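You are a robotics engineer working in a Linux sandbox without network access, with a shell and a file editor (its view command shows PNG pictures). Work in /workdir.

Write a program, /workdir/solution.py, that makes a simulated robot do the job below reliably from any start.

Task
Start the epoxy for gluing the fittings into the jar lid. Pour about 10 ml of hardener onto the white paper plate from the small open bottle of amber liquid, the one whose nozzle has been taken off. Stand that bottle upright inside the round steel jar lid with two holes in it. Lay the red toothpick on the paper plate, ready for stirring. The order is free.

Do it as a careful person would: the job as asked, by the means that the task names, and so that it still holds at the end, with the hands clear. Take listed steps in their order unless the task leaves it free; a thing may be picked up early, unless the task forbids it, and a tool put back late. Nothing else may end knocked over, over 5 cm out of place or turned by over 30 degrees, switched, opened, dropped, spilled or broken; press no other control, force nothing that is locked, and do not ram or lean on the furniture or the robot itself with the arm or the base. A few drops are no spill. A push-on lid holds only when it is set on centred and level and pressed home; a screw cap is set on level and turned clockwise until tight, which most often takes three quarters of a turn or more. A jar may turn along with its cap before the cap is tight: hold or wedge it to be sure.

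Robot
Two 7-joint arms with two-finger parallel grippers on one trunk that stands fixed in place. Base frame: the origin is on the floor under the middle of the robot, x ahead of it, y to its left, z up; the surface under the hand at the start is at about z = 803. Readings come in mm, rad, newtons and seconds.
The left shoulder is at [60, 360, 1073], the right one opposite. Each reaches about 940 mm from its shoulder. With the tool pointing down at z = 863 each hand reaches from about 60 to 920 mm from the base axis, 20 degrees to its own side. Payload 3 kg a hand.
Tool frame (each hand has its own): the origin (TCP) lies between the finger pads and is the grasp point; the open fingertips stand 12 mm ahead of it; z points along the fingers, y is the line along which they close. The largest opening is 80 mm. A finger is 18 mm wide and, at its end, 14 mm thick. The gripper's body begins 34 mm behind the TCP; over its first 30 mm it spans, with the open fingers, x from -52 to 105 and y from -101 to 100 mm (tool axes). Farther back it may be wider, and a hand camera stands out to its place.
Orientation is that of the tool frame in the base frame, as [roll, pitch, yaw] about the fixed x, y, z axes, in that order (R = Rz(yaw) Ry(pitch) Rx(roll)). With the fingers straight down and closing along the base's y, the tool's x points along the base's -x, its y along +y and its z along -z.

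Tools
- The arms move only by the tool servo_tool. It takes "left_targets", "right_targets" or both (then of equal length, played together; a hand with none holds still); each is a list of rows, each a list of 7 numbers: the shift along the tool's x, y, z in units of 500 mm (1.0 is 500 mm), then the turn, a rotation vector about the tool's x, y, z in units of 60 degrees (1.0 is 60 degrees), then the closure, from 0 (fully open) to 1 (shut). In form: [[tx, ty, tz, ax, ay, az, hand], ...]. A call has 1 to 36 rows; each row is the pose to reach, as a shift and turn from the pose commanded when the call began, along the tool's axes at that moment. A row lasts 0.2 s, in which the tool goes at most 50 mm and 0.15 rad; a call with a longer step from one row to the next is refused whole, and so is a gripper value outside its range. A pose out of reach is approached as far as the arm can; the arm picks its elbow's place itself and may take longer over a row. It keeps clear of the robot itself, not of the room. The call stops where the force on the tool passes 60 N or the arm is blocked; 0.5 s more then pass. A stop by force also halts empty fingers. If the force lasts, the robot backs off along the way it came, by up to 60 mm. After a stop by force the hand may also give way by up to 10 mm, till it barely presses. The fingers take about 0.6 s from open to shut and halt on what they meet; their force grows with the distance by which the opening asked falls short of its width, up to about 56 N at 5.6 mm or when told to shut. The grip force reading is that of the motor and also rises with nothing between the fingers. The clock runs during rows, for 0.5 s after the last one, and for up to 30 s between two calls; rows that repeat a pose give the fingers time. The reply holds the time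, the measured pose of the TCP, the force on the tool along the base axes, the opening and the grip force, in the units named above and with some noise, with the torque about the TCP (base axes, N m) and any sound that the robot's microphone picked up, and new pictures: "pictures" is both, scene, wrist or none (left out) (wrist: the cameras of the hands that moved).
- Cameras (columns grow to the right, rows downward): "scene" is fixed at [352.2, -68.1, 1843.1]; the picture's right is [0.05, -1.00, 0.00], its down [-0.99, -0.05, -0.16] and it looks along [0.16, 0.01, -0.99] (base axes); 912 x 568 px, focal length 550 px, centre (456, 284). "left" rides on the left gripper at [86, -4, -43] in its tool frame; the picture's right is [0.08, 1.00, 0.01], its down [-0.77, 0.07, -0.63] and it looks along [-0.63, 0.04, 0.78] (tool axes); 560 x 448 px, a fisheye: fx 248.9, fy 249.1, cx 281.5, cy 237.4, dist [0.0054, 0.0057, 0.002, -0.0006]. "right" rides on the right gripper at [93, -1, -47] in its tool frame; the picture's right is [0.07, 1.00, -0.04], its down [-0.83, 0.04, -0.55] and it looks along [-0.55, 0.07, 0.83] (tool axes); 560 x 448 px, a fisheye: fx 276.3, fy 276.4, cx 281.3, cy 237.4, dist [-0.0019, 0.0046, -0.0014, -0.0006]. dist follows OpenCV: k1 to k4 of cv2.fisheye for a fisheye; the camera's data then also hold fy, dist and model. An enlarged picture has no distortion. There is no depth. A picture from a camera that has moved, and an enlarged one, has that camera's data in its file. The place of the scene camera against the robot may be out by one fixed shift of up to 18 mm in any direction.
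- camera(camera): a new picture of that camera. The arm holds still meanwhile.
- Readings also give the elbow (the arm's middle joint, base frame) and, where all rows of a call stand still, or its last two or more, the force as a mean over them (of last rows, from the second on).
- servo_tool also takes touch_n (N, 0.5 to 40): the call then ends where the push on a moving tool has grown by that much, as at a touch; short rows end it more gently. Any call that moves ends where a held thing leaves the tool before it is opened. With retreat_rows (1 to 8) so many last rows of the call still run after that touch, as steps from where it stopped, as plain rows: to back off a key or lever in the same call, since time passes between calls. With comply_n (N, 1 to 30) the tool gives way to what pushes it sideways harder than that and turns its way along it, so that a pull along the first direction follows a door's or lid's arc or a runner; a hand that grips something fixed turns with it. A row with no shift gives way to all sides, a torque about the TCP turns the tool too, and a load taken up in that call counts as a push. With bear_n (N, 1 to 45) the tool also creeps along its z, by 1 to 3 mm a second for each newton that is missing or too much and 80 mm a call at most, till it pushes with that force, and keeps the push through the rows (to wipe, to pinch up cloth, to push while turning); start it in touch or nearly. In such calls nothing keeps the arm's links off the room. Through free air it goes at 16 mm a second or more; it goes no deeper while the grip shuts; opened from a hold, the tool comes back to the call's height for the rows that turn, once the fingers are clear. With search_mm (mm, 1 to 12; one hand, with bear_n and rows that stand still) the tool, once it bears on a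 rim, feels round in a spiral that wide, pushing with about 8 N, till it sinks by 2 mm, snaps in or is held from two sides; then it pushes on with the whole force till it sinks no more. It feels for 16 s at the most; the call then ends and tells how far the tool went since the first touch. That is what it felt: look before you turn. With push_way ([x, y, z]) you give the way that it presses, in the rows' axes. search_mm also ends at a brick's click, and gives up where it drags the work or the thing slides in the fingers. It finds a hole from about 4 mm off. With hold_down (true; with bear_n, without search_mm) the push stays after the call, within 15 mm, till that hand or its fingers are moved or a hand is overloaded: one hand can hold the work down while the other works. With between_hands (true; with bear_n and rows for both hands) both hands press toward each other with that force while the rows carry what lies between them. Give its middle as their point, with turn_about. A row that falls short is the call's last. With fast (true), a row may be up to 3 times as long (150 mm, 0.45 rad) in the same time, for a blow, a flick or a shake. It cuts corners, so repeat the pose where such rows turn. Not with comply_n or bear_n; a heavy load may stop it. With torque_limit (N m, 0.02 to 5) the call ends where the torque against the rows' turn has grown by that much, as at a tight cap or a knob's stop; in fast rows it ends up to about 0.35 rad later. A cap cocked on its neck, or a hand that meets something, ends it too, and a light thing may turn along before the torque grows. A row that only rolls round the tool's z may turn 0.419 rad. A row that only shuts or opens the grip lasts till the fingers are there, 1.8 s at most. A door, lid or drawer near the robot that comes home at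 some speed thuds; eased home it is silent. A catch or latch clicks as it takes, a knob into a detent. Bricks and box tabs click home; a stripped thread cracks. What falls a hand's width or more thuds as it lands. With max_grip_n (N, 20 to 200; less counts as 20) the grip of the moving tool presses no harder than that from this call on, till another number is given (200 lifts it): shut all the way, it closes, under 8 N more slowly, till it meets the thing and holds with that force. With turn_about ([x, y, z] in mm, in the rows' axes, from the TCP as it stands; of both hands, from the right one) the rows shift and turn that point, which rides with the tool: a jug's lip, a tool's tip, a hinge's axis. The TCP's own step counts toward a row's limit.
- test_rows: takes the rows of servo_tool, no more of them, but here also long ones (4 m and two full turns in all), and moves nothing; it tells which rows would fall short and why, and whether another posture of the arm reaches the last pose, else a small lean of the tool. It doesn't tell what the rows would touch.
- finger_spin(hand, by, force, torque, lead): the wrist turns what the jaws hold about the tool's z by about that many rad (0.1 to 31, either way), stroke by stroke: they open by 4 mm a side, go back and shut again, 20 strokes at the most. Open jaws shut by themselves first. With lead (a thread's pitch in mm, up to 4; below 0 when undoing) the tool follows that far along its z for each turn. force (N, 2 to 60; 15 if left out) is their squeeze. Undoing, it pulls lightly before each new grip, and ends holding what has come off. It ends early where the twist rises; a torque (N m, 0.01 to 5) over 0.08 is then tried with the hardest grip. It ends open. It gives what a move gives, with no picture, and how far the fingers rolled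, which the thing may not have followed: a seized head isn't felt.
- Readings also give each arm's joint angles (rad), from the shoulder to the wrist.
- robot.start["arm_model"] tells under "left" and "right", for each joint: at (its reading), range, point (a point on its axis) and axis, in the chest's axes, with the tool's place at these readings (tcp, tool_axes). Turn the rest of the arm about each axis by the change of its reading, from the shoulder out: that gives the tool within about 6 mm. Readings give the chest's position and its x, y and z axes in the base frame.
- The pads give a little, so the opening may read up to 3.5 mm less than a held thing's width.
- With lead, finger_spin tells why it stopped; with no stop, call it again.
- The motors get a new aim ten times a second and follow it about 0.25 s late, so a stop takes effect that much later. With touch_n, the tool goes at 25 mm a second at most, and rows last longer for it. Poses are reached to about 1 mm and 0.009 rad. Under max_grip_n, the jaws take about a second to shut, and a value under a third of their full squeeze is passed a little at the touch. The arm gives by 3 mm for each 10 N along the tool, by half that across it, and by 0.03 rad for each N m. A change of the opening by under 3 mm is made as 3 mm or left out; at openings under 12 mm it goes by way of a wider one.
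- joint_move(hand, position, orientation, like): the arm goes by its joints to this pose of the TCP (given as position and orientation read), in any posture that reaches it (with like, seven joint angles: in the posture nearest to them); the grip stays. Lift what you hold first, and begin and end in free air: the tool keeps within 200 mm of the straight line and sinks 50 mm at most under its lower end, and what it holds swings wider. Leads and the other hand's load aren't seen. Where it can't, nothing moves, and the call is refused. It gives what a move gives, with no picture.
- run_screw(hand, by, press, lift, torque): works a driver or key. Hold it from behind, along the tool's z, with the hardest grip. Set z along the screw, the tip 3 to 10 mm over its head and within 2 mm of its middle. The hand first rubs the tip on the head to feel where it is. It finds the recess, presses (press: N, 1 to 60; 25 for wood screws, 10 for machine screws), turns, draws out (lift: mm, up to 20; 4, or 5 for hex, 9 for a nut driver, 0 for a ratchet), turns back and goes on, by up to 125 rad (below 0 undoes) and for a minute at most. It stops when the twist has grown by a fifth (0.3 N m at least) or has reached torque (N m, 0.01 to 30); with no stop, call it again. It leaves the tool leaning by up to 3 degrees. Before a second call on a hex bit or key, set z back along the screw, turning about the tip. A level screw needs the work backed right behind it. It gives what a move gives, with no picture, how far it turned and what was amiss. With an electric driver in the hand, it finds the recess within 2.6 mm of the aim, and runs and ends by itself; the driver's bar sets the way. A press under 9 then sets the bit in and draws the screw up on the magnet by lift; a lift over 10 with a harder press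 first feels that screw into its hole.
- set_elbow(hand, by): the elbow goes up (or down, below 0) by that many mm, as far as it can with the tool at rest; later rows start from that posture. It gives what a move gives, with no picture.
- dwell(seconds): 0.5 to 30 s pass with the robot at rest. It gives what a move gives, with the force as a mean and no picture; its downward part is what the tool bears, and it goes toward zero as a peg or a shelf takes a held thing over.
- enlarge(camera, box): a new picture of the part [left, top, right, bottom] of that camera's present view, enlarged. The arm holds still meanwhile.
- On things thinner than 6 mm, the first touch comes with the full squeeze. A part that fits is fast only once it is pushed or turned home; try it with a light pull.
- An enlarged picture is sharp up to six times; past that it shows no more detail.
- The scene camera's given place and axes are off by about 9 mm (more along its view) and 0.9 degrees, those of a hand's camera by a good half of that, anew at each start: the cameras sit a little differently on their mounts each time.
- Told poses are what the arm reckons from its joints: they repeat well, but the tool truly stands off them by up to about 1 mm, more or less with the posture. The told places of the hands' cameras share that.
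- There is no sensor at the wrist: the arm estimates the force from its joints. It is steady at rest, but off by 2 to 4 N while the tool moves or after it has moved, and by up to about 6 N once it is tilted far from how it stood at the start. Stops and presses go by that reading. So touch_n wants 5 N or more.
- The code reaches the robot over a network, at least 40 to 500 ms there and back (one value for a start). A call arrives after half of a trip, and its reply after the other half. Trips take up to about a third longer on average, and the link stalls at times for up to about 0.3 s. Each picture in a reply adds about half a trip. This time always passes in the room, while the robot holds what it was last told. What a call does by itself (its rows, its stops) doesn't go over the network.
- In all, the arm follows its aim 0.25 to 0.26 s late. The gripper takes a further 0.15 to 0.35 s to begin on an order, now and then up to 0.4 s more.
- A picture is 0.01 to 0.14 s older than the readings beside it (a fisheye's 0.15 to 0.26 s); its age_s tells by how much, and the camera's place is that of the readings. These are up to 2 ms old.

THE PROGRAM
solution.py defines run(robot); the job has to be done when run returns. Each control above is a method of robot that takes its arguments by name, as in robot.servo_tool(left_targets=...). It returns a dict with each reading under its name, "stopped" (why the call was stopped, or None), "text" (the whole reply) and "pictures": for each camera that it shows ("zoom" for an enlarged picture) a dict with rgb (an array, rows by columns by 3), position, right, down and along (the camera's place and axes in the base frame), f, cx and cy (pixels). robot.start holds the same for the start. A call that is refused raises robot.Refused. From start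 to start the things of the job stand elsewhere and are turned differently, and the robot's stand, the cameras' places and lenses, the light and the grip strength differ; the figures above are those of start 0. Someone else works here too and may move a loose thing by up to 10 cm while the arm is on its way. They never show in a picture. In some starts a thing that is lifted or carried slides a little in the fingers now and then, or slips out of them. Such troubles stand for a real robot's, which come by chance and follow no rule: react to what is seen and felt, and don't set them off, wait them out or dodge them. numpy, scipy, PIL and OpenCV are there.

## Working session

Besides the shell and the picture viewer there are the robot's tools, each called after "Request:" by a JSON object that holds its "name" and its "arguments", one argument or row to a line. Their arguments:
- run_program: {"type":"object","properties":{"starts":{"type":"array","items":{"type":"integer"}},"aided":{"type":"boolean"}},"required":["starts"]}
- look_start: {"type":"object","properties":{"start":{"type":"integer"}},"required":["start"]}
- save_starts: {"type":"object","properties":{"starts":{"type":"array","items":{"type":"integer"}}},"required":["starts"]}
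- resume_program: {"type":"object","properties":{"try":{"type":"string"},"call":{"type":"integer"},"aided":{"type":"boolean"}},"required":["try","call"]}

Start 0 reads:
clock: 0.0
left_position: [520.2, 283.4, 1069.8]
left_orientation: [3.141, 0.0, 3.14]
left_ft_force: [0.0, 0.0, 0.0]
left_ft_torque: [0.0, 0.0, 0.0]
left_gripper_width: 79.9
left_grasp_force: 0.2
left_joint angles: [0.052, -0.241, 0.106, 2.34, 0.03, 1.042, 0.14]
left_elbow: [64.2, 351.1, 1398.9]
right_position: [576.2, -250.9, 1097.3]
right_orientation: [-3.141, 0.0, -3.142]
right_ft_force: [0.0, 0.0, 0.0]
right_ft_torque: [0.0, 0.0, 0.0]
right_gripper_width: 79.9
right_grasp_force: 0.0
right_joint angles: [0.122, -0.079, 0.084, 2.093, 0.007, 1.127, 0.202]
right_elbow: [116.0, -346.0, 1395.1]
chest position: [0.2, -0.1, 1073.0]
chest axes: [[1.0, -0.0004, 0.0], [0.0004, 1.0, 0.0], [0.0, 0.0, 1.0]]
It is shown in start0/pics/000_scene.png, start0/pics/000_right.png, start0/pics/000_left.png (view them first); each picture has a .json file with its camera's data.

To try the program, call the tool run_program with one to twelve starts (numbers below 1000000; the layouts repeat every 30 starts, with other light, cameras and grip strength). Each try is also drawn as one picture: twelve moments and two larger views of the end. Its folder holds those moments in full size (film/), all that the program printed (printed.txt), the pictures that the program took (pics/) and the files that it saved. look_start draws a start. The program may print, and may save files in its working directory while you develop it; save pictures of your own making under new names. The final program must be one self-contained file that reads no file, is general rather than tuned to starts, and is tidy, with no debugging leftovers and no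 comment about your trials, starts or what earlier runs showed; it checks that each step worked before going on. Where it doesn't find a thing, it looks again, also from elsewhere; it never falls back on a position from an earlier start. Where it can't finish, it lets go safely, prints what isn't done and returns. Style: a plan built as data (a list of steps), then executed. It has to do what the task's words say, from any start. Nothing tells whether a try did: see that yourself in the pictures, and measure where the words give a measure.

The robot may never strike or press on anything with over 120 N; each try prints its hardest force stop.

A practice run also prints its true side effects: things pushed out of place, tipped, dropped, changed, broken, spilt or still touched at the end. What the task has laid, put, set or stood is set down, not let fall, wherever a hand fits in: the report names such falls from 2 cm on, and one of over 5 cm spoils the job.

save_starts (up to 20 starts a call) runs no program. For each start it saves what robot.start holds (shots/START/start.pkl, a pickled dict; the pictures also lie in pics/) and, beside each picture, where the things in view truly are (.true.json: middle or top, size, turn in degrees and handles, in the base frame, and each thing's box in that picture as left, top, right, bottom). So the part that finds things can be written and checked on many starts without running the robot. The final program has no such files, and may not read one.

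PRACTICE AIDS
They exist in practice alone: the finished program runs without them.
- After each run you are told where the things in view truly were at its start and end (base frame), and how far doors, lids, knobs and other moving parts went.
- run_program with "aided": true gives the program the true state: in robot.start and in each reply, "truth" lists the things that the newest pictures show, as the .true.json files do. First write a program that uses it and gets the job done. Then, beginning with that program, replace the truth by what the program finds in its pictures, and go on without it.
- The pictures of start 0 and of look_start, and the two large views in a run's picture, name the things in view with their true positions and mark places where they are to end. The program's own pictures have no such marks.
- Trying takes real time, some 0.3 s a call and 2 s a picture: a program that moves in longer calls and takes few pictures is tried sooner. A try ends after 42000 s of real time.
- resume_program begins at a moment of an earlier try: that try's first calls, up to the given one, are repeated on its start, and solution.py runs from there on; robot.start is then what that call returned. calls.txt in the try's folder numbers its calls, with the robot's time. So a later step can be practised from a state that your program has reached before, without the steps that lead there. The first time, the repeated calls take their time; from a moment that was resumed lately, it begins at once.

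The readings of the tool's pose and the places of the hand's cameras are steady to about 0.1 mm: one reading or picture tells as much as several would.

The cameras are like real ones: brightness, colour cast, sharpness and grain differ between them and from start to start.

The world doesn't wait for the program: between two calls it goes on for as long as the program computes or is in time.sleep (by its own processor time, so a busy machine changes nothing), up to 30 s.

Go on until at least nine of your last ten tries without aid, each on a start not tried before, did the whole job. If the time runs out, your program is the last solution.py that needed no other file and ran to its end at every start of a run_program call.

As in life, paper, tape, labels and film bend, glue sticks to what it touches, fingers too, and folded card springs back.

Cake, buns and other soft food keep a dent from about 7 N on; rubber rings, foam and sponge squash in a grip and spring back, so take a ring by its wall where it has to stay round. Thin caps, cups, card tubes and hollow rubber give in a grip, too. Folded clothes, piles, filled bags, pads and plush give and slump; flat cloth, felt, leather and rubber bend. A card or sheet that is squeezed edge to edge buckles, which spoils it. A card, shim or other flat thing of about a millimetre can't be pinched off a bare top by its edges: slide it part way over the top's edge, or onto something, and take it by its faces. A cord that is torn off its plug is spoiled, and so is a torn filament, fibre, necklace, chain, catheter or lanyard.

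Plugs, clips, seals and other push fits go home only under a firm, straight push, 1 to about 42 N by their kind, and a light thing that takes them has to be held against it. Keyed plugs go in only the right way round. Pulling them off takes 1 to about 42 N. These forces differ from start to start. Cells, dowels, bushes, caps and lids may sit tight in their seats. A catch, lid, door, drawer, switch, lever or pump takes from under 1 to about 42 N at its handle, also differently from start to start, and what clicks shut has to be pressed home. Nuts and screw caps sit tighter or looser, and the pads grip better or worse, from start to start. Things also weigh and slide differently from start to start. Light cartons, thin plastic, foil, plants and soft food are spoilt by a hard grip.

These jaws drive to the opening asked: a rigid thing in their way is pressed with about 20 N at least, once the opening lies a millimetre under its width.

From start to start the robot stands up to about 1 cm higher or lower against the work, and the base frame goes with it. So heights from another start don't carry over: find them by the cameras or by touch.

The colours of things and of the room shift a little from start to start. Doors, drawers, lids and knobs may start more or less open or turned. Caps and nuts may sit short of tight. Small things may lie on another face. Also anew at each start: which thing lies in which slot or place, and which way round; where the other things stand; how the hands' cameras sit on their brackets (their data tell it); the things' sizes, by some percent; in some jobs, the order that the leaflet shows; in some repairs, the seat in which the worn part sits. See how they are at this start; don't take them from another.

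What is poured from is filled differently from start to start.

```bash
cd /workdir; ls -laR . | head -50; cat start0/pics/*.json; nproc; python3 -V
```

```text
.:
total 16
drwxr-xr-x  4 agent agent 4096 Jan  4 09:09 .
drwxr-xr-x 22 root  root  4096 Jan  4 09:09 ..
drwxr-xr-x  2 agent agent 4096 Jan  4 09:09 pics
drwxr-xr-x  3 agent agent 4096 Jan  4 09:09 start0

./pics:
total 8
drwxr-xr-x 2 agent agent 4096 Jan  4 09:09 .
drwxr-xr-x 4 agent agent 4096 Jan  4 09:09 ..

./start0:
total 12
drwxr-xr-x 3 agent agent 4096 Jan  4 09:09 .
drwxr-xr-x 4 agent agent 4096 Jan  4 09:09 ..
drwxr-xr-x 2 agent agent 4096 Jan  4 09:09 pics

./start0/pics:
total 1580
drwxr-xr-x 2 agent agent   4096 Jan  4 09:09 .
drwxr-xr-x 3 agent agent   4096 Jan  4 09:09 ..
-rw-r--r-- 1 agent agent    272 Jan  1  1970 000_left.json
-rw-r--r-- 1 agent agent 371283 Jan  1  1970 000_left.png
-rw-r--r-- 1 agent agent    271 Jan  1  1970 000_right.json
-rw-r--r-- 1 agent agent 382405 Jan  1  1970 000_right.png
-rw-r--r-- 1 agent agent    195 Jan  1  1970 000_scene.json
-rw-r--r-- 1 agent agent 837839 Jan  1  1970 000_scene.png
{"position": [433.7, 280.7, 1112.1], "right": [-0.0822, 0.9965, -0.0111], "down": [0.7729, 0.0708, 0.6305], "along": [0.6291, 0.0433, -0.7761], "f": 248.9, "cx": 281.5, "cy": 237.4, "fy": 249.1, "dist": [0.0054, 0.0057, 0.002, -0.0006], "model": "fisheye", "age_s": 0.193}{"position": [484.8, -252.5, 1144.1], "right": [-0.0689, 0.997, 0.0356], "down": [0.833, 0.0378, 0.552], "along": [0.549, 0.0677, -0.8331], "f": 276.3, "cx": 281.3, "cy": 237.4, "fy": 276.4, "dist": [-0.0019, 0.0046, -0.0014, -0.0006], "model": "fisheye", "age_s": 0.224}{"position": [352.2, -68.1, 1843.1], "right": [0.0466, -0.9989, 0.0], "down": [-0.9867, -0.046, -0.1559], "along": [0.1558, 0.0073, -0.9878], "f":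 550.5, "cx": 456.0, "cy": 284.0, "age_s": 0.047}2
Python 3.13.15
```

View /workdir/start0/pics/000_scene.png

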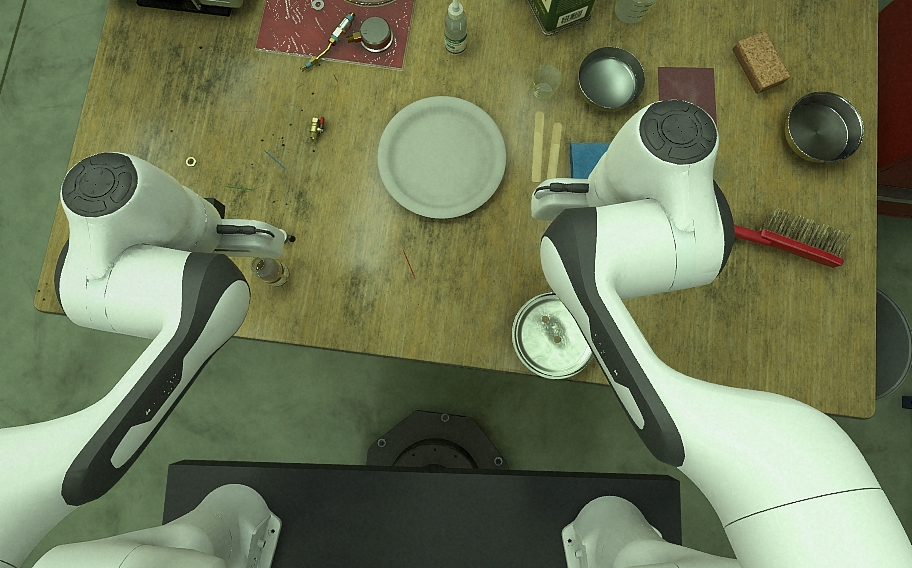

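View /workdir/start0/pics/000_right.png

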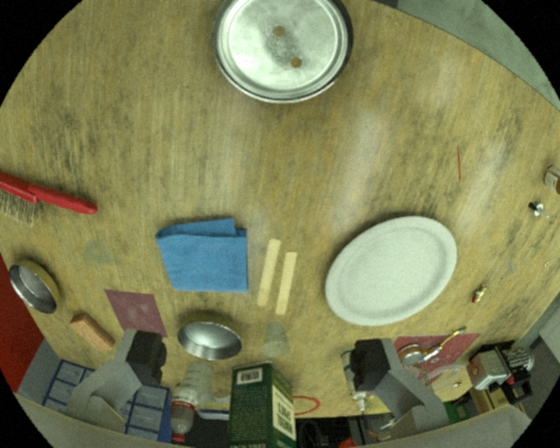

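View /workdir/start0/pics/000_left.png

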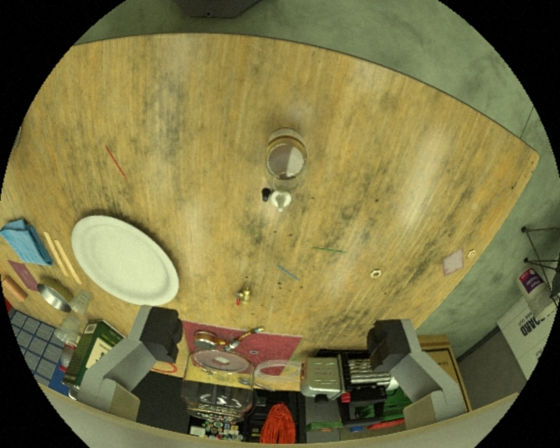

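Request:
{"name": "save_starts", "arguments": {
  "starts": [0,1,2,3,4,5,6,7,8,9,10,11,12,13,14,15,16,17,18,19]
}}

```text
shots/0: start.pkl, 
shots/1: start.pkl, pics/000_scene.true.json, pics/000_right.true.json, pics/000_left.true.json
shots/2: start.pkl, 
shots/3: start.pkl, 
shots/4: start.pkl, pics/000_scene.true.json, pics/000_right.true.json, pics/000_left.true.json
shots/5: start.pkl, pics/000_scene.true.json, pics/000_right.true.json, pics/000_left.true.json
shots/6: start.pkl, 
shots/7: start.pkl, pics/000_scene.true.json, pics/000_right.true.json, pics/000_left.true.json
shots/8: start.pkl, pics/000_scene.true.json, pics/000_right.true.json, pics/000_left.true.json
shots/9: start.pkl, pics/000_scene.true.json, pics/000_right.true.json, pics/000_left.true.json
shots/10: start.pkl, pics/000_scene.true.json, pics/000_right.true.json, pics/000_left.true.json
shots/11: start.pkl, pics/000_scene.true.json, pics/000_right.true.json, pics/000_left.true.json
shots/12: start.pkl, 
shots/13: start.pkl, 
shots/14: start.pkl, 
shots/15: start.pkl, pics/000_scene.true.json, pics/000_right.true.json, pics/000_left.true.json
shots/16: start.pkl, pics/000_scene.true.json, pics/000_right.true.json, pics/000_left.true.json
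shots/17: start.pkl, 
shots/18: start.pkl, 
shots/19: start.pkl, pics/000_scene.true.json, pics/000_right.true.json, pics/000_left.true.json
```

Request:
{"name": "look_start", "arguments": {
  "start": 0
}}

```text
clock: 0.0
left_position: [520.2, 283.4, 1069.8]
left_orientation: [3.141, 0.0, 3.14]
left_ft_force: [0.0, 0.0, 0.0]
left_ft_torque: [0.0, 0.0, 0.0]
left_gripper_width: 79.9
left_grasp_force: 0.2
left_joint angles: [0.052, -0.241, 0.106, 2.34, 0.03, 1.042, 0.14]
left_elbow: [64.2, 351.1, 1398.9]
right_position: [576.2, -250.9, 1097.3]
right_orientation: [-3.141, 0.0, -3.142]
right_ft_force: [0.0, 0.0, 0.0]
right_ft_torque: [0.0, 0.0, 0.0]
right_gripper_width: 79.9
right_grasp_force: 0.0
right_joint angles: [0.122, -0.079, 0.084, 2.093, 0.007, 1.127, 0.202]
right_elbow: [116.0, -346.0, 1395.1]
chest position: [0.2, -0.1, 1073.0]
chest axes: [[1.0, -0.0004, 0.0], [0.0004, 1.0, 0.0], [0.0, 0.0, 1.0]]
pictures: runs/002_start0/pics/000_scene.png, runs/002_start0/pics/000_right.png, runs/002_start0/pics/000_left.png
```

```bash
cd /workdir; find shots/0 shots/1 runs -type f; cat shots/1/pics/000_scene.true.json; python3 -c "
import pickle
d=pickle.load(open('shots/1/start.pkl','rb'))
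for k,v in d.items():
    if k=='pictures':
        for c,p in v.items(): print(c,{a:(b if a!='rgb' else b.shape) for a,b in p.items()})
    else: print(k,v)
"
```

```text
shots/0/start.pkl
shots/0/pics/000_scene.png
shots/0/pics/000_left.json
shots/0/pics/000_left.png
shots/0/pics/000_scene.json
shots/0/pics/000_right.png
shots/0/pics/000_right.json
shots/1/start.pkl
shots/1/pics/000_scene.png
shots/1/pics/000_left.json
shots/1/pics/000_left.png
shots/1/pics/000_scene.json
shots/1/pics/000_scene.true.json
shots/1/pics/000_right.true.json
shots/1/pics/000_right.png
shots/1/pics/000_left.true.json
shots/1/pics/000_right.json
runs/002_start0/pics/000_scene.png
runs/002_start0/pics/000_left.json
runs/002_start0/pics/000_left.png
runs/002_start0/pics/000_scene.json
runs/002_start0/pics/000_right.png
runs/002_start0/pics/000_right.json
{"time_s": 0.0, "things": [{"name": "epoxy hardener bottle", "centre": [453.0, 290.0, 848.0], "size": [45.0, 45.0, 116.0], "yaw": 122.0, "tilt": 0, "foot_top_z": [790.0, 906.0], "box": [514, 164, 539, 207]}, {"name": "paper plate", "centre": [795.0, -20.0, 800.0], "size": [252.0, 252.0, 20.0], "yaw": -75.0, "tilt": 0, "foot_top_z": [790.0, 810.0], "box": [529, 331, 662, 463]}, {"name": "steel jar lid", "centre": [460.0, -373.0, 805.0], "size": [165.0, 165.0, 30.0], "yaw": 4.0, "tilt": 0, "foot_top_z": [790.0, 820.0], "box": [299, 408, 383, 499]}, {"name": "hardener nozzle", "centre": [589.0, 302.0, 811.0], "size": [28.0, 28.0, 42.0], "yaw": -91.0, "tilt": 0, "foot_top_z": [790.0, 832.0], "box": [573, 214, 587, 230]}, {"name": "hardener tip cap", "centre": [589.0, 281.0, 802.0], "size": [14.0, 14.0, 23.0], "yaw": -91.0, "tilt": 0, "foot_top_z": [790.0, 813.0], "box": [572, 225, 579, 234]}, {"name": "blue shop towel", "centre": [787.0, -312.0, 802.0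], "corners": [[852.0, -367.0, 795.0], [843.0, -239.0, 801.0], [707.0, -273.0, 800.0], [738.0, -383.0, 817.0]], "top_z": 824.0, "own_corners": [[726.0, -251.0, 793.0], [722.0, -262.0, 799.0], [707.0, -273.0, 800.0], [727.0, -251.0, 808.0]], "lies_open": 0.29, "box": [465, 479, 561, 568]}, {"name": "wooden mixing stick", "centre": [818.0, -202.0, 791.0], "size": [150.0, 18.0, 2.0], "yaw": 0.0, "tilt": 0, "foot_top_z": [790.0, 792.0], "box": [520, 458, 594, 513]}, {"name": "wooden mixing stick", "centre": [833.0, -176.0, 791.0], "size": [150.0, 18.0, 2.0], "yaw": 2.0, "tilt": 0, "foot_top_z": [790.0, 792.0], "box": [533, 452, 609, 504]}, {"name": "green toothpick", "centre": [686.0, 448.0, 791.0], "size": [66.0, 2.0, 2.0], "yaw": -70.0, "tilt": 0, "foot_top_z": [790.0, 793.0]}, {"name": "blue toothpick", "centre": [768.0, 369.0, 791.0], "size": [66.0, 2.0, 2.0], "yaw": -38.0, "tilt": 0, "foot_top_z": [790.0, 793.0]}, {"name": "brass ball valve", "centre": [816.0, 270.0, 799.0], "size": [22.0, 17.0, 39.0], "yaw": -91.0, "tilt": 90, "foot_top_z": [789.0, 808.0], "box": [659, 278, 679, 292]}, {"name": "red valve lever", "centre": [828.0, 257.0, 803.0], "handles": [[833.0, 257.0, 805.0]], "moves": "turns", "axis": [-0.01, -1.0, -0.1], "pivot": [815.0, 258.0, 797.0], "now": 24.0, "shut_open": [90.0, 0.0], "box": [662, 288, 678, 297]}]}stopped None
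text clock: 0.0
left_position: [512.0, 250.6, 1113.0]
left_orientation: [-3.142, 0.0, -3.141]
left_ft_force: [0.0, 0.0, 0.0]
left_ft_torque: [0.0, 0.0, 0.0]
left_gripper_width: 79.9
left_grasp_force: 0.1
left_joint angles: [0.127, -0.279, 0.101, 2.265, 0.03, 1.155, 0.213]
left_elbow: [51.0, 353.1, 1399.1]
right_position: [610.3, -259.0, 1073.3]
right_orientation: [3.142, 0.0, -3.14]
right_ft_force: [0.0, 0.0, 0.0]
right_ft_torque: [0.0, 0.0, 0.0]
right_gripper_width: 79.9
right_grasp_force: 0.0
right_joint angles: [0.101, 0.033, 0.08, 2.021, -0.003, 1.086, 0.183]
right_elbow: [152.1, -343.9, 1386.1]
chest position: [0.1, -0.0, 1073.0]
chest axes: [[1.0, 0.0003, 0.0], [-0.0003, 1.0, 0.0], [0.0, 0.0, 1.0]]
clock 0.0
left_position [512.0, 250.6, 1113.0]
left_orientation [-3.142, 0.0, -3.141]
left_ft_force [0.0, 0.0, 0.0]
left_ft_torque [0.0, 0.0, 0.0]
left_gripper_width 79.9
left_grasp_force 0.1
left_joint angles [0.127, -0.279, 0.101, 2.265, 0.03, 1.155, 0.213]
left_elbow [51.0, 353.1, 1399.1]
right_position [610.3, -259.0, 1073.3]
right_orientation [3.142, 0.0, -3.14]
right_ft_force [0.0, 0.0, 0.0]
right_ft_torque [0.0, 0.0, 0.0]
right_gripper_width 79.9
right_grasp_force 0.0
right_joint angles [0.101, 0.033, 0.08, 2.021, -0.003, 1.086, 0.183]
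right_elbow [152.1, -343.9, 1386.1]
chest position [0.1, -0.0, 1073.0]
chest axes [[1.0, 0.0003, 0.0], [-0.0003, 1.0, 0.0], [0.0, 0.0, 1.0]]
scene {'position': array([ 696.8, -357.8, 1852.8]), 'right': array([0.8303, 0.5573, 0.    ]), 'down': array([ 0.5146, -0.7667, -0.3839]), 'along': array([-0.2139,  0.3188, -0.9234]), 'f': 541.7, 'cx': 456.0, 'cy': 284.0, 'age_s': 0.045, 'rgb': (568, 912, 3)}
right {'position': array([ 517.1, -265.3, 1120.8]), 'right': array([-0.0366,  0.9988, -0.0324]), 'down': array([0.7847, 0.0488, 0.618 ]), 'along': array([ 0.6189, -0.0028, -0.7856]), 'f': 277.8, 'cx': 285.7, 'cy': 227.3, 'fy': 277.9, 'dist': array([ 0.0067,  0.0057,  0.0008, -0.0005]), 'model': 'fisheye', 'age_s': 0.233, 'rgb': (448, 560, 3)}
left {'position': array([ 426.8,  250.1, 1159. ]), 'right': array([-0.0438,  0.9956, -0.0827]), 'down': array([0.8317, 0.0822, 0.5491]), 'along': array([ 0.5535, -0.0447, -0.8317]), 'f': 269.9, 'cx': 280.0, 'cy': 220.8, 'fy': 270.0, 'dist': array([-0.0062,  0.0036, -0.0009, -0.0008]), 'model': 'fisheye', 'age_s': 0.216, 'rgb': (448, 560, 3)}
arm_model {'left': {'at': [0.12811, -0.27978, 0.10158, 2.26474, 0.03002, 1.15576, 0.21345], 'range': [[-2.86234, 2.86234], [-1.72788, 1.72788], [-2.86234, 2.86234], [0.10472, 3.03687], [-2.86234, 2.86234], [-0.57596, 3.12414], [-3.64774, 2.07694]], 'point': [[60.0, 360.0, 0.0], [60.0, 360.0, 0.0], [-26.5, 371.2, 303.7], [50.6, 352.8, 326.4], [426.0, 268.8, 246.9], [426.0, 268.8, 246.9], [512.0, 250.2, 139.9]], 'axis': [[0.0, 0.0, -1.0], [0.1278, 0.9918, 0.0], [0.2739, -0.0353, -0.9611], [0.2239, 0.9742, 0.028], [-0.8942, 0.1939, 0.4035], [0.2121, 0.9772, 0.0006], [0.0001, -0.0006, 1.0]], 'slides': [False, False, False, False, False, False, False], 'tcp': [512.0, 250.3, 39.9], 'tool_axes': [[-1.0, 0.0003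, 0.0001], [0.0003, 1.0, 0.0006], [-0.0001, 0.0006, -1.0]]}, 'right': {'at': [0.10123, 0.03368, 0.08063, 2.02161, -0.00314, 1.08647, 0.18256], 'range': [[-2.86234, 2.86234], [-1.72788, 1.72788], [-2.86234, 2.86234], [0.10472, 3.03687], [-2.86234, 2.86234], [-0.57596, 3.12414], [-3.64774, 2.07694]], 'point': [[60.0, -360.0, 0.0], [60.0, -360.0, 0.0], [70.6, -358.9, 315.8], [151.7, -344.0, 313.1], [523.6, -275.3, 207.2], [523.6, -275.3, 207.2], [610.2, -259.3, 100.2]], 'axis': [[0.0, 0.0, 1.0], [-0.101, 0.9949, 0.0], [0.0335, 0.0034, 0.9994], [-0.1808, 0.9835, 0.0027], [0.8701, 0.1613, -0.4657], [-0.1823, 0.9832, -0.0001], [0.0, -0.0001, -1.0]], 'slides': [False, False, False, False, False, False, False], 'tcp': [610.2, -259.3, 0.2], 'tool_axes': [[-1.0, -0.0007, 0.0], [-0.0007, 1.0, -0.0001], [0.0, -0.0001, -1.0]]}}
```

View /workdir/runs/002_start0/pics/000_scene.png

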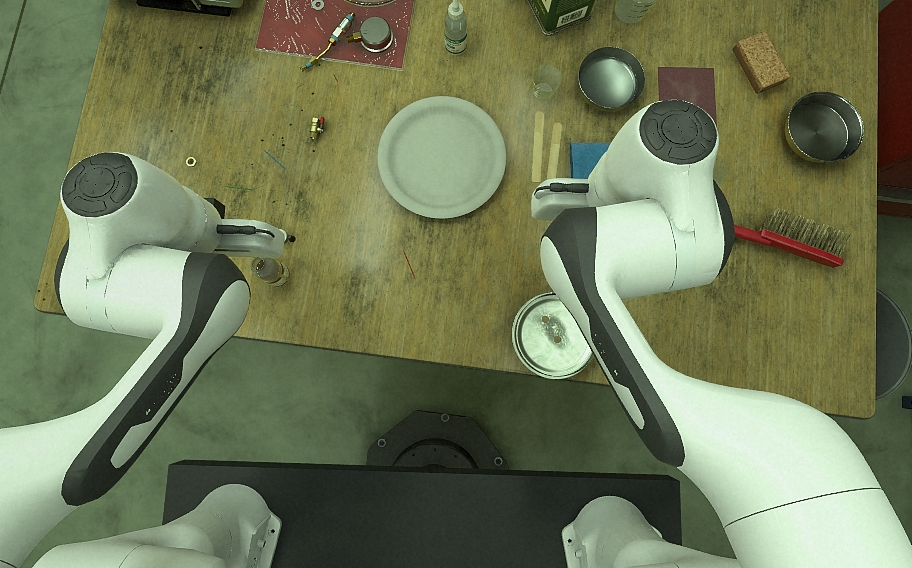

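Request:
{"name": "save_starts", "arguments": {
  "starts": [20,21,22,23,24,25,26,27,28,29,30,31,32,33,34,35,36,37,38,39]
}}

```text
shots/20: start.pkl, 
shots/21: start.pkl, 
shots/22: start.pkl, 
shots/23: start.pkl, pics/000_scene.true.json, pics/000_right.true.json, pics/000_left.true.json
shots/24: start.pkl, 
shots/25: start.pkl, pics/000_scene.true.json, pics/000_right.true.json, pics/000_left.true.json
shots/26: start.pkl, 
shots/27: start.pkl, 
shots/28: start.pkl, 
shots/29: start.pkl, pics/000_scene.true.json, pics/000_right.true.json, pics/000_left.true.json
shots/30: start.pkl, 
shots/31: start.pkl, 
shots/32: start.pkl, 
shots/33: start.pkl, 
shots/34: start.pkl, 
shots/35: start.pkl, 
shots/36: start.pkl, pics/000_scene.true.json, pics/000_right.true.json, pics/000_left.true.json
shots/37: start.pkl, 
shots/38: start.pkl, 
shots/39: start.pkl, pics/000_scene.true.json, pics/000_right.true.json, pics/000_left.true.json
```

```bash
cd /workdir; mkdir -p dev view; cat > dev/summ.py <<'E'
import json,glob,os,pickle,numpy as np
for s in range(40):
    d=pickle.load(open(f'shots/{s}/start.pkl','rb'))
    p=d['pictures']['scene']
    print(s,'cam',p['position'],p['along'],p['f'],'L',d['left_position'],'R',d['right_position'])
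    th={}
    for f in glob.glob(f'shots/{s}/pics/*.true.json'):
        for t in json.load(open(f))['things']: th[t['name']]=t
    for n in ['epoxy hardener bottle','paper plate','steel jar lid','red toothpick','hardener nozzle','hardener tip cap']:
        if n in th:
            t=dict(th[n]); t.pop('box',None); t.pop('name'); print('    ',n,*t.values())
    if s==1: print(json.dumps([ {k:v for k,v in t.items() if k!='box'} for t in th.values()]))
E
python3 dev/summ.py
```

```text
0 cam [ 352.2  -68.1 1843.1] [ 0.1558  0.0073 -0.9878] 550.5 L [520.2, 283.4, 1069.8] R [576.2, -250.9, 1097.3]
1 cam [ 696.8 -357.8 1852.8] [-0.2139  0.3188 -0.9234] 541.7 L [512.0, 250.6, 1113.0] R [610.3, -259.0, 1073.3]
     epoxy hardener bottle [453.0, 290.0, 848.0] [45.0, 45.0, 116.0] 122.0 0 [790.0, 906.0]
     paper plate [795.0, -20.0, 800.0] [252.0, 252.0, 20.0] -75.0 0 [790.0, 810.0]
     steel jar lid [460.0, -373.0, 805.0] [165.0, 165.0, 30.0] 4.0 0 [790.0, 820.0]
     hardener nozzle [589.0, 302.0, 811.0] [28.0, 28.0, 42.0] -91.0 0 [790.0, 832.0]
     hardener tip cap [589.0, 281.0, 802.0] [14.0, 14.0, 23.0] -91.0 0 [790.0, 813.0]
[{"name": "epoxy hardener bottle", "centre": [453.0, 290.0, 848.0], "size": [45.0, 45.0, 116.0], "yaw": 122.0, "tilt": 0, "foot_top_z": [790.0, 906.0]}, {"name": "paper plate", "centre": [795.0, -20.0, 800.0], "size": [252.0, 252.0, 20.0], "yaw": -75.0, "tilt": 0, "foot_top_z": [790.0, 810.0]}, {"name": "steel jar lid", "centre": [460.0, -373.0, 805.0], "size": [165.0, 165.0, 30.0], "yaw": 4.0, "tilt": 0, "foot_top_z": [790.0, 820.0]}, {"name": "hardener nozzle", "centre": [589.0, 302.0, 811.0], "size": [28.0, 28.0, 42.0], "yaw": -91.0, "tilt": 0, "foot_top_z": [790.0, 832.0]}, {"name": "hardener tip cap", "centre": [589.0, 281.0, 802.0], "size": [14.0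, 14.0, 23.0], "yaw": -91.0, "tilt": 0, "foot_top_z": [790.0, 813.0]}, {"name": "blue shop towel", "centre": [787.0, -312.0, 802.0], "corners": [[852.0, -367.0, 795.0], [843.0, -239.0, 801.0], [707.0, -273.0, 800.0], [738.0, -383.0, 817.0]], "top_z": 824.0, "own_corners": [[726.0, -251.0, 793.0], [722.0, -262.0, 799.0], [707.0, -273.0, 800.0], [727.0, -251.0, 808.0]], "lies_open": 0.29}, {"name": "wooden mixing stick", "centre": [833.0, -176.0, 791.0], "size": [150.0, 18.0, 2.0], "yaw": 2.0, "tilt": 0, "foot_top_z": [790.0, 792.0]}, {"name": "green toothpick", "centre": [686.0, 448.0, 791.0], "size": [66.0, 2.0, 2.0], "yaw": -70.0, "tilt": 0, "foot_top_z": [790.0, 793.0]}, {"name": "blue toothpick", "centre": [768.0, 369.0, 791.0], "size": [66.0, 2.0, 2.0], "yaw": -38.0, "tilt": 0, "foot_top_z": [790.0, 793.0]}, {"name": "brass ball valve", "centre": [816.0, 270.0, 799.0], "size": [22.0, 17.0, 39.0], "yaw": -91.0, "tilt": 90, "foot_top_z": [789.0, 808.0]}, {"name": "red valve lever", "centre": [828.0, 257.0, 803.0], "handles": [[833.0, 257.0, 805.0]], "moves": "turns", "axis": [-0.01, -1.0, -0.1], "pivot": [815.0, 258.0, 797.0], "now": 24.0, "shut_open": [90.0, 0.0]}]
2 cam [ 413.5   44.7 1847. ] [ 0.0308 -0.004  -0.9995] 552.7 L [612.0, 262.2, 1108.9] R [514.8, -203.5, 1155.7]
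3 cam [ 449.8    4.2 1838.9] [ 0.0075 -0.017  -0.9998] 574.8 L [619.9, 309.4, 1100.9] R [475.1, -207.5, 1074.5]
4 cam [ 652.9  155.  1791.5] [-0.1453 -0.2387 -0.9601] 516.0 L [440.4, 263.7, 1146.4] R [608.1, -204.9, 1121.8]
     epoxy hardener bottle [533.0, 94.0, 854.0] [45.0, 45.0, 116.0] -161.0 0 [796.0, 912.0]
     paper plate [747.0, 64.0, 806.0] [252.0, 252.0, 20.0] -103.0 0 [796.0, 816.0]
     steel jar lid [534.0, -290.0, 811.0] [165.0, 165.0, 30.0] 177.0 0 [796.0, 826.0]
     red toothpick [711.0, 242.0, 797.0] [66.0, 2.0, 2.0] 129.0 0 [796.0, 798.0]
     hardener nozzle [525.0, 348.0, 817.0] [28.0, 28.0, 42.0] -85.0 0 [796.0, 838.0]
     hardener tip cap [527.0, 327.0, 808.0] [14.0, 14.0, 23.0] -85.0 0 [796.0, 819.0]
5 cam [ 723.9 -616.2 2086.5] [-0.2028  0.3589 -0.9111] 780.3 L [618.8, 124.9, 1072.4] R [560.4, -305.4, 1151.9]
     epoxy hardener bottle [559.0, 35.0, 852.0] [45.0, 45.0, 116.0] 30.0 0 [794.0, 910.0]
     paper plate [780.0, -85.0, 804.0] [252.0, 252.0, 20.0] -80.0 0 [794.0, 814.0]
     steel jar lid [433.0, -383.0, 809.0] [165.0, 165.0, 30.0] -177.0 0 [794.0, 824.0]
     red toothpick [607.0, -42.0, 795.0] [66.0, 2.0, 2.0] 13.0 0 [794.0, 797.0]
     hardener nozzle [618.0, 258.0, 815.0] [28.0, 28.0, 42.0] -95.0 0 [794.0, 836.0]
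     hardener tip cap [616.0, 237.0, 806.0] [14.0, 14.0, 23.0] -95.0 0 [794.0, 817.0]
6 cam [ 625.  -444.9 1958.9] [-0.2626  0.2216 -0.9391] 539.7 L [555.7, 156.8, 1127.7] R [453.2, -310.7, 1064.9]
7 cam [ 477.3 -171.7 1791.9] [-0.0169  0.1621 -0.9866] 669.9 L [467.4, 223.3, 1126.1] R [608.9, -131.2, 1056.3]
     epoxy hardener bottle [460.0, 142.0, 859.0] [45.0, 45.0, 116.0] -2.0 0 [801.0, 917.0]
     paper plate [687.0, 133.0, 811.0] [252.0, 252.0, 20.0] -172.0 0 [801.0, 821.0]
     steel jar lid [452.0, -225.0, 816.0] [165.0, 165.0, 30.0] -64.0 0 [801.0, 831.0]
     red toothpick [437.0, 90.0, 802.0] [66.0, 2.0, 2.0] 123.0 0 [801.0, 803.0]
     hardener nozzle [520.0, 355.0, 822.0] [28.0, 28.0, 42.0] -89.0 0 [801.0, 843.0]
     hardener tip cap [520.0, 334.0, 812.0] [14.0, 14.0, 23.0] -89.0 0 [801.0, 824.0]
8 cam [ 787.2   54.6 1782.9] [-0.2751 -0.1288 -0.9527] 584.3 L [626.2, 267.2, 1157.8] R [553.9, -344.3, 1063.7]
     epoxy hardener bottle [567.0, 176.0, 861.0] [45.0, 45.0, 116.0] 170.0 0 [803.0, 919.0]
     paper plate [601.0, -297.0, 813.0] [252.0, 252.0, 20.0] -86.0 0 [803.0, 823.0]
     steel jar lid [794.0, 83.0, 818.0] [165.0, 165.0, 30.0] -83.0 0 [803.0, 833.0]
     red toothpick [476.0, 130.0, 804.0] [66.0, 2.0, 2.0] -116.0 0 [803.0, 805.0]
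     hardener nozzle [567.0, 338.0, 824.0] [28.0, 28.0, 42.0] -84.0 0 [803.0, 845.0]
     hardener tip cap [569.0, 317.0, 814.0] [14.0, 14.0, 23.0] -84.0 0 [803.0, 825.0]
9 cam [ 841.   -72.7 1937.2] [-0.2736  0.0053 -0.9618] 663.3 L [530.7, 160.9, 1083.9] R [572.1, -262.0, 1042.3]
     epoxy hardener bottle [545.0, 375.0, 848.0] [45.0, 45.0, 116.0] 9.0 0 [790.0, 906.0]
     paper plate [746.0, -66.0, 800.0] [252.0, 252.0, 20.0] -71.0 0 [790.0, 810.0]
     steel jar lid [526.0, -505.0, 805.0] [165.0, 165.0, 30.0] -90.0 0 [790.0, 820.0]
     red toothpick [521.0, 70.0, 791.0] [66.0, 2.0, 2.0] -107.0 0 [790.0, 792.0]
     hardener nozzle [557.0, 264.0, 811.0] [28.0, 28.0, 42.0] -89.0 0 [790.0, 832.0]
     hardener tip cap [558.0, 243.0, 802.0] [14.0, 14.0, 23.0] -89.0 0 [790.0, 813.0]
10 cam [ 278.4 -280.3 1825. ] [ 0.1852  0.2623 -0.947 ] 715.2 L [539.6, 170.1, 1126.3] R [523.0, -256.6, 1144.5]
     epoxy hardener bottle [430.0, 137.0, 854.0] [45.0, 45.0, 116.0] 95.0 0 [796.0, 912.0]
     paper plate [723.0, 5.0, 806.0] [252.0, 252.0, 20.0] -103.0 0 [796.0, 816.0]
     steel jar lid [527.0, -379.0, 811.0] [165.0, 165.0, 30.0] 76.0 0 [796.0, 826.0]
     red toothpick [569.0, 17.0, 797.0] [66.0, 2.0, 2.0] 60.0 0 [796.0, 798.0]
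     hardener nozzle [586.0, 303.0, 817.0] [28.0, 28.0, 42.0] -93.0 0 [796.0, 838.0]
     hardener tip cap [585.0, 282.0, 807.0] [14.0, 14.0, 23.0] -93.0 0 [796.0, 819.0]
11 cam [ 699.4    3.3 1766.6] [-0.257 -0.052 -0.965] 539.1 L [500.5, 218.2, 1146.5] R [582.1, -257.7, 1073.2]
     epoxy hardener bottle [447.0, 2.0, 849.0] [45.0, 45.0, 116.0] -62.0 0 [791.0, 907.0]
     paper plate [723.0, 23.0, 801.0] [252.0, 252.0, 20.0] -104.0 0 [791.0, 811.0]
     steel jar lid [463.0, -232.0, 806.0] [165.0, 165.0, 30.0] -109.0 0 [791.0, 821.0]
     red toothpick [634.0, 191.0, 792.0] [66.0, 2.0, 2.0] 78.0 0 [791.0, 793.0]
     hardener nozzle [532.0, 328.0, 812.0] [28.0, 28.0, 42.0] -91.0 0 [791.0, 833.0]
     hardener tip cap [531.0, 307.0, 802.0] [14.0, 14.0, 23.0] -91.0 0 [791.0, 814.0]
12 cam [ 748.2  135.7 1806.6] [-0.26   -0.0102 -0.9655] 610.1 L [443.7, 346.0, 1085.3] R [657.4, -164.1, 1089.8]
13 cam [ 524.8 -409.4 1754.1] [-0.1151  0.3145 -0.9423] 525.9 L [579.4, 277.8, 1088.1] R [530.6, -284.6, 1124.9]
14 cam [ 391.6 -174.3 1800.9] [ 0.0251  0.1783 -0.9836] 625.3 L [481.9, 267.2, 1087.1] R [597.3, -167.6, 1133.1]
15 cam [ 495.8   -7.4 1915.5] [-0.1349 -0.1279 -0.9826] 511.5 L [406.7, 52.1, 1065.0] R [407.3, -367.6, 1059.0]
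     epoxy hardener bottle [420.0, 154.0, 856.0] [45.0, 45.0, 116.0] 80.0 0 [798.0, 914.0]
     paper plate [481.0, -447.0, 808.0] [252.0, 252.0, 20.0] -94.0 0 [798.0, 818.0]
     steel jar lid [747.0, 1.0, 813.0] [165.0, 165.0, 30.0] 9.0 0 [798.0, 828.0]
     red toothpick [548.0, 7.0, 799.0] [66.0, 2.0, 2.0] -144.0 0 [798.0, 800.0]
     hardener nozzle [538.0, 280.0, 819.0] [28.0, 28.0, 42.0] -87.0 0 [798.0, 840.0]
     hardener tip cap [538.0, 259.0, 810.0] [14.0, 14.0, 23.0] -87.0 0 [798.0, 821.0]
16 cam [ 494.   -50.8 1908.3] [-0.0858 -0.1015 -0.9911] 593.3 L [680.6, 155.5, 1064.2] R [396.2, -330.2, 1139.7]
     epoxy hardener bottle [432.0, 142.0, 864.0] [45.0, 45.0, 116.0] 101.0 0 [806.0, 922.0]
     paper plate [484.0, -413.0, 816.0] [252.0, 252.0, 20.0] -64.0 0 [806.0, 826.0]
     steel jar lid [697.0, 20.0, 821.0] [165.0, 165.0, 30.0] 45.0 0 [806.0, 836.0]
     red toothpick [471.0, 37.0, 808.0] [66.0, 2.0, 2.0] -116.0 0 [806.0, 809.0]
     hardener nozzle [489.0, 319.0, 827.0] [28.0, 28.0, 42.0] -84.0 0 [806.0, 848.0]
     hardener tip cap [491.0, 298.0, 818.0] [14.0, 14.0, 23.0] -84.0 0 [806.0, 829.0]
17 cam [ 481.5   48.1 1827.4] [-0.0888 -0.1378 -0.9865] 665.4 L [601.8, 297.9, 1140.0] R [591.1, -266.3, 1108.8]
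18 cam [ 465.2 -213.5 1861.7] [ 0.0246  0.1811 -0.9832] 549.3 L [645.0, 198.4, 1143.6] R [620.3, -226.3, 1101.0]
19 cam [ 246.  -129.5 1919.8] [ 0.199   0.1693 -0.9653] 779.3 L [505.4, 213.9, 1151.7] R [596.0, -254.5, 1085.9]
     epoxy hardener bottle [416.0, 340.0, 852.0] [45.0, 45.0, 116.0] -101.0 0 [794.0, 910.0]
     paper plate [743.0, -77.0, 804.0] [252.0, 252.0, 20.0] -76.0 0 [794.0, 814.0]
     steel jar lid [506.0, -377.0, 809.0] [165.0, 165.0, 30.0] 64.0 0 [794.0, 824.0]
     red toothpick [457.0, -31.0, 796.0] [66.0, 2.0, 2.0] -17.0 0 [794.0, 797.0]
     hardener nozzle [551.0, 256.0, 815.0] [28.0, 28.0, 42.0] -91.0 0 [794.0, 836.0]
     hardener tip cap [551.0, 235.0, 806.0] [14.0, 14.0, 23.0] -91.0 0 [794.0, 817.0]
20 cam [ 543.7  -30.1 1788.5] [-0.0933 -0.0607 -0.9938] 587.9 L [658.4, 225.7, 1123.9] R [575.4, -251.7, 1148.7]
21 cam [ 527.6 -531.7 1825.9] [-0.1541  0.3836 -0.9105] 514.9 L [536.3, 142.1, 1123.1] R [528.2, -398.8, 1080.0]
22 cam [ 616.2  291.7 1764.3] [-0.2347 -0.2047 -0.9503] 780.3 L [538.0, 232.8, 1058.3] R [552.1, -178.2, 1063.9]
23 cam [ 384.4 -490.1 2198.2] [ 0.061   0.2358 -0.9699] 755.8 L [633.2, 145.3, 1085.3] R [477.2, -405.7, 1088.1]
     epoxy hardener bottle [540.0, 179.0, 866.0] [45.0, 45.0, 116.0] -171.0 0 [808.0, 924.0]
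     paper plate [428.0, -453.0, 818.0] [252.0, 252.0, 20.0] -105.0 0 [808.0, 828.0]
     steel jar lid [683.0, -41.0, 823.0] [165.0, 165.0, 30.0] -59.0 0 [808.0, 838.0]
     red toothpick [643.0, 111.0, 809.0] [66.0, 2.0, 2.0] 9.0 0 [808.0, 810.0]
     hardener nozzle [529.0, 273.0, 829.0] [28.0, 28.0, 42.0] -94.0 0 [808.0, 850.0]
     hardener tip cap [527.0, 252.0, 819.0] [14.0, 14.0, 23.0] -94.0 0 [808.0, 831.0]
24 cam [ 641.9  136.2 1834.9] [-0.2573 -0.0968 -0.9615] 612.0 L [538.1, 302.0, 1106.6] R [596.3, -102.4, 1139.1]
25 cam [ 692.5 -209.  1754.7] [-0.1852  0.1503 -0.9711] 562.8 L [526.3, 104.2, 1045.2] R [471.2, -317.6, 1091.8]
     epoxy hardener bottle [473.0, -22.0, 848.0] [45.0, 45.0, 116.0] 50.0 0 [790.0, 906.0]
     paper plate [738.0, -81.0, 800.0] [252.0, 252.0, 20.0] -86.0 0 [790.0, 810.0]
     steel jar lid [534.0, -327.0, 805.0] [165.0, 165.0, 30.0] 80.0 0 [790.0, 820.0]
     red toothpick [624.0, 141.0, 791.0] [66.0, 2.0, 2.0] 76.0 0 [790.0, 792.0]
     hardener nozzle [578.0, 239.0, 811.0] [28.0, 28.0, 42.0] -92.0 0 [790.0, 832.0]
     hardener tip cap [577.0, 218.0, 801.0] [14.0, 14.0, 23.0] -92.0 0 [790.0, 813.0]
26 cam [ 393.   -21.6 1849.3] [ 0.0737 -0.0663 -0.9951] 448.6 L [638.2, 167.9, 1095.5] R [607.2, -270.7, 1114.4]
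27 cam [ 582.2  -62.4 1841.2] [-0.175   0.1793 -0.9681] 507.8 L [503.8, 340.3, 1115.4] R [409.2, -33.3, 1099.5]
28 cam [ 504.6 -280.1 1809.2] [ 7.000e-04  2.739e-01 -9.618e-01] 587.8 L [584.4, 340.8, 1120.2] R [537.5, -207.1, 1081.3]
29 cam [ 558.7 -310.2 1812.2] [-0.0958  0.1461 -0.9846] 573.6 L [539.8, 129.3, 1060.2] R [533.9, -295.8, 1091.5]
     epoxy hardener bottle [526.0, 28.0, 855.0] [45.0, 45.0, 116.0] -122.0 0 [797.0, 913.0]
     paper plate [709.0, -44.0, 807.0] [252.0, 252.0, 20.0] -94.0 0 [797.0, 817.0]
     steel jar lid [477.0, -421.0, 812.0] [165.0, 165.0, 30.0] 156.0 0 [797.0, 827.0]
     red toothpick [718.0, 151.0, 798.0] [66.0, 2.0, 2.0] -153.0 0 [797.0, 799.0]
     hardener nozzle [519.0, 254.0, 818.0] [28.0, 28.0, 42.0] -92.0 0 [797.0, 839.0]
     hardener tip cap [518.0, 233.0, 808.0] [14.0, 14.0, 23.0] -92.0 0 [797.0, 820.0]
30 cam [ 748.7   57.  1845.5] [-0.2916 -0.0458 -0.9554] 529.0 L [511.9, 266.2, 1107.1] R [613.4, -317.1, 1102.3]
31 cam [ 654.2 -509.3 2175.8] [-0.1197  0.3397 -0.9329] 720.4 L [616.9, 283.0, 1133.1] R [553.9, -224.9, 1145.8]
32 cam [ 266.3 -129.4 1808.4] [ 0.1714  0.1783 -0.9689] 705.7 L [465.2, 247.6, 1102.1] R [581.7, -203.4, 1107.4]
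33 cam [ 755.2  158.7 1792.5] [-0.2699 -0.2503 -0.9298] 611.1 L [493.6, 265.0, 1067.6] R [609.9, -292.7, 1047.5]
34 cam [ 850.4 -220.6 1759.3] [-0.3333  0.1787 -0.9257] 582.9 L [632.7, 282.8, 1106.4] R [518.0, -174.2, 1059.6]
35 cam [ 735.1  -83.8 1807.8] [-0.2128 -0.0012 -0.9771] 559.1 L [651.0, 122.6, 1077.1] R [437.6, -306.5, 1127.1]
36 cam [ 773.6 -232.5 1961.3] [-0.2824  0.0658 -0.957 ] 589.5 L [478.4, 82.7, 1073.6] R [490.6, -353.1, 1058.1]
     epoxy hardener bottle [441.0, 276.0, 863.0] [45.0, 45.0, 116.0] 5.0 0 [805.0, 921.0]
     paper plate [719.0, -121.0, 815.0] [252.0, 252.0, 20.0] 73.0 0 [805.0, 825.0]
     steel jar lid [366.0, -551.0, 820.0] [165.0, 165.0, 30.0] -86.0 0 [805.0, 835.0]
     red toothpick [597.0, 90.0, 806.0] [66.0, 2.0, 2.0] -176.0 0 [805.0, 807.0]
     hardener nozzle [569.0, 184.0, 826.0] [28.0, 28.0, 42.0] -97.0 0 [805.0, 847.0]
     hardener tip cap [567.0, 164.0, 816.0] [14.0, 14.0, 23.0] -97.0 0 [805.0, 827.0]
37 cam [ 502.6   76.5 1818. ] [-0.1017 -0.1348 -0.9856] 555.8 L [607.3, 332.8, 1108.9] R [523.4, -190.3, 1160.8]
38 cam [ 905.2  -35.5 1768.2] [-0.3495 -0.076  -0.9339] 631.6 L [586.5, 214.6, 1072.9] R [516.2, -287.4, 1068.8]
39 cam [ 927.6 -188.5 1905.6] [-0.3297  0.0813 -0.9406] 669.1 L [594.1, 172.1, 1127.0] R [525.6, -271.3, 1077.6]
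     epoxy hardener bottle [545.0, 375.0, 848.0] [45.0, 45.0, 116.0] 9.0 0 [790.0, 906.0]
     paper plate [746.0, -66.0, 800.0] [252.0, 252.0, 20.0] -71.0 0 [790.0, 810.0]
     steel jar lid [526.0, -505.0, 805.0] [165.0, 165.0, 30.0] -90.0 0 [790.0, 820.0]
     red toothpick [521.0, 70.0, 791.0] [66.0, 2.0, 2.0] -107.0 0 [790.0, 792.0]
     hardener nozzle [557.0, 264.0, 811.0] [28.0, 28.0, 42.0] -89.0 0 [790.0, 832.0]
     hardener tip cap [558.0, 243.0, 802.0] [14.0, 14.0, 23.0] -89.0 0 [790.0, 813.0]
```

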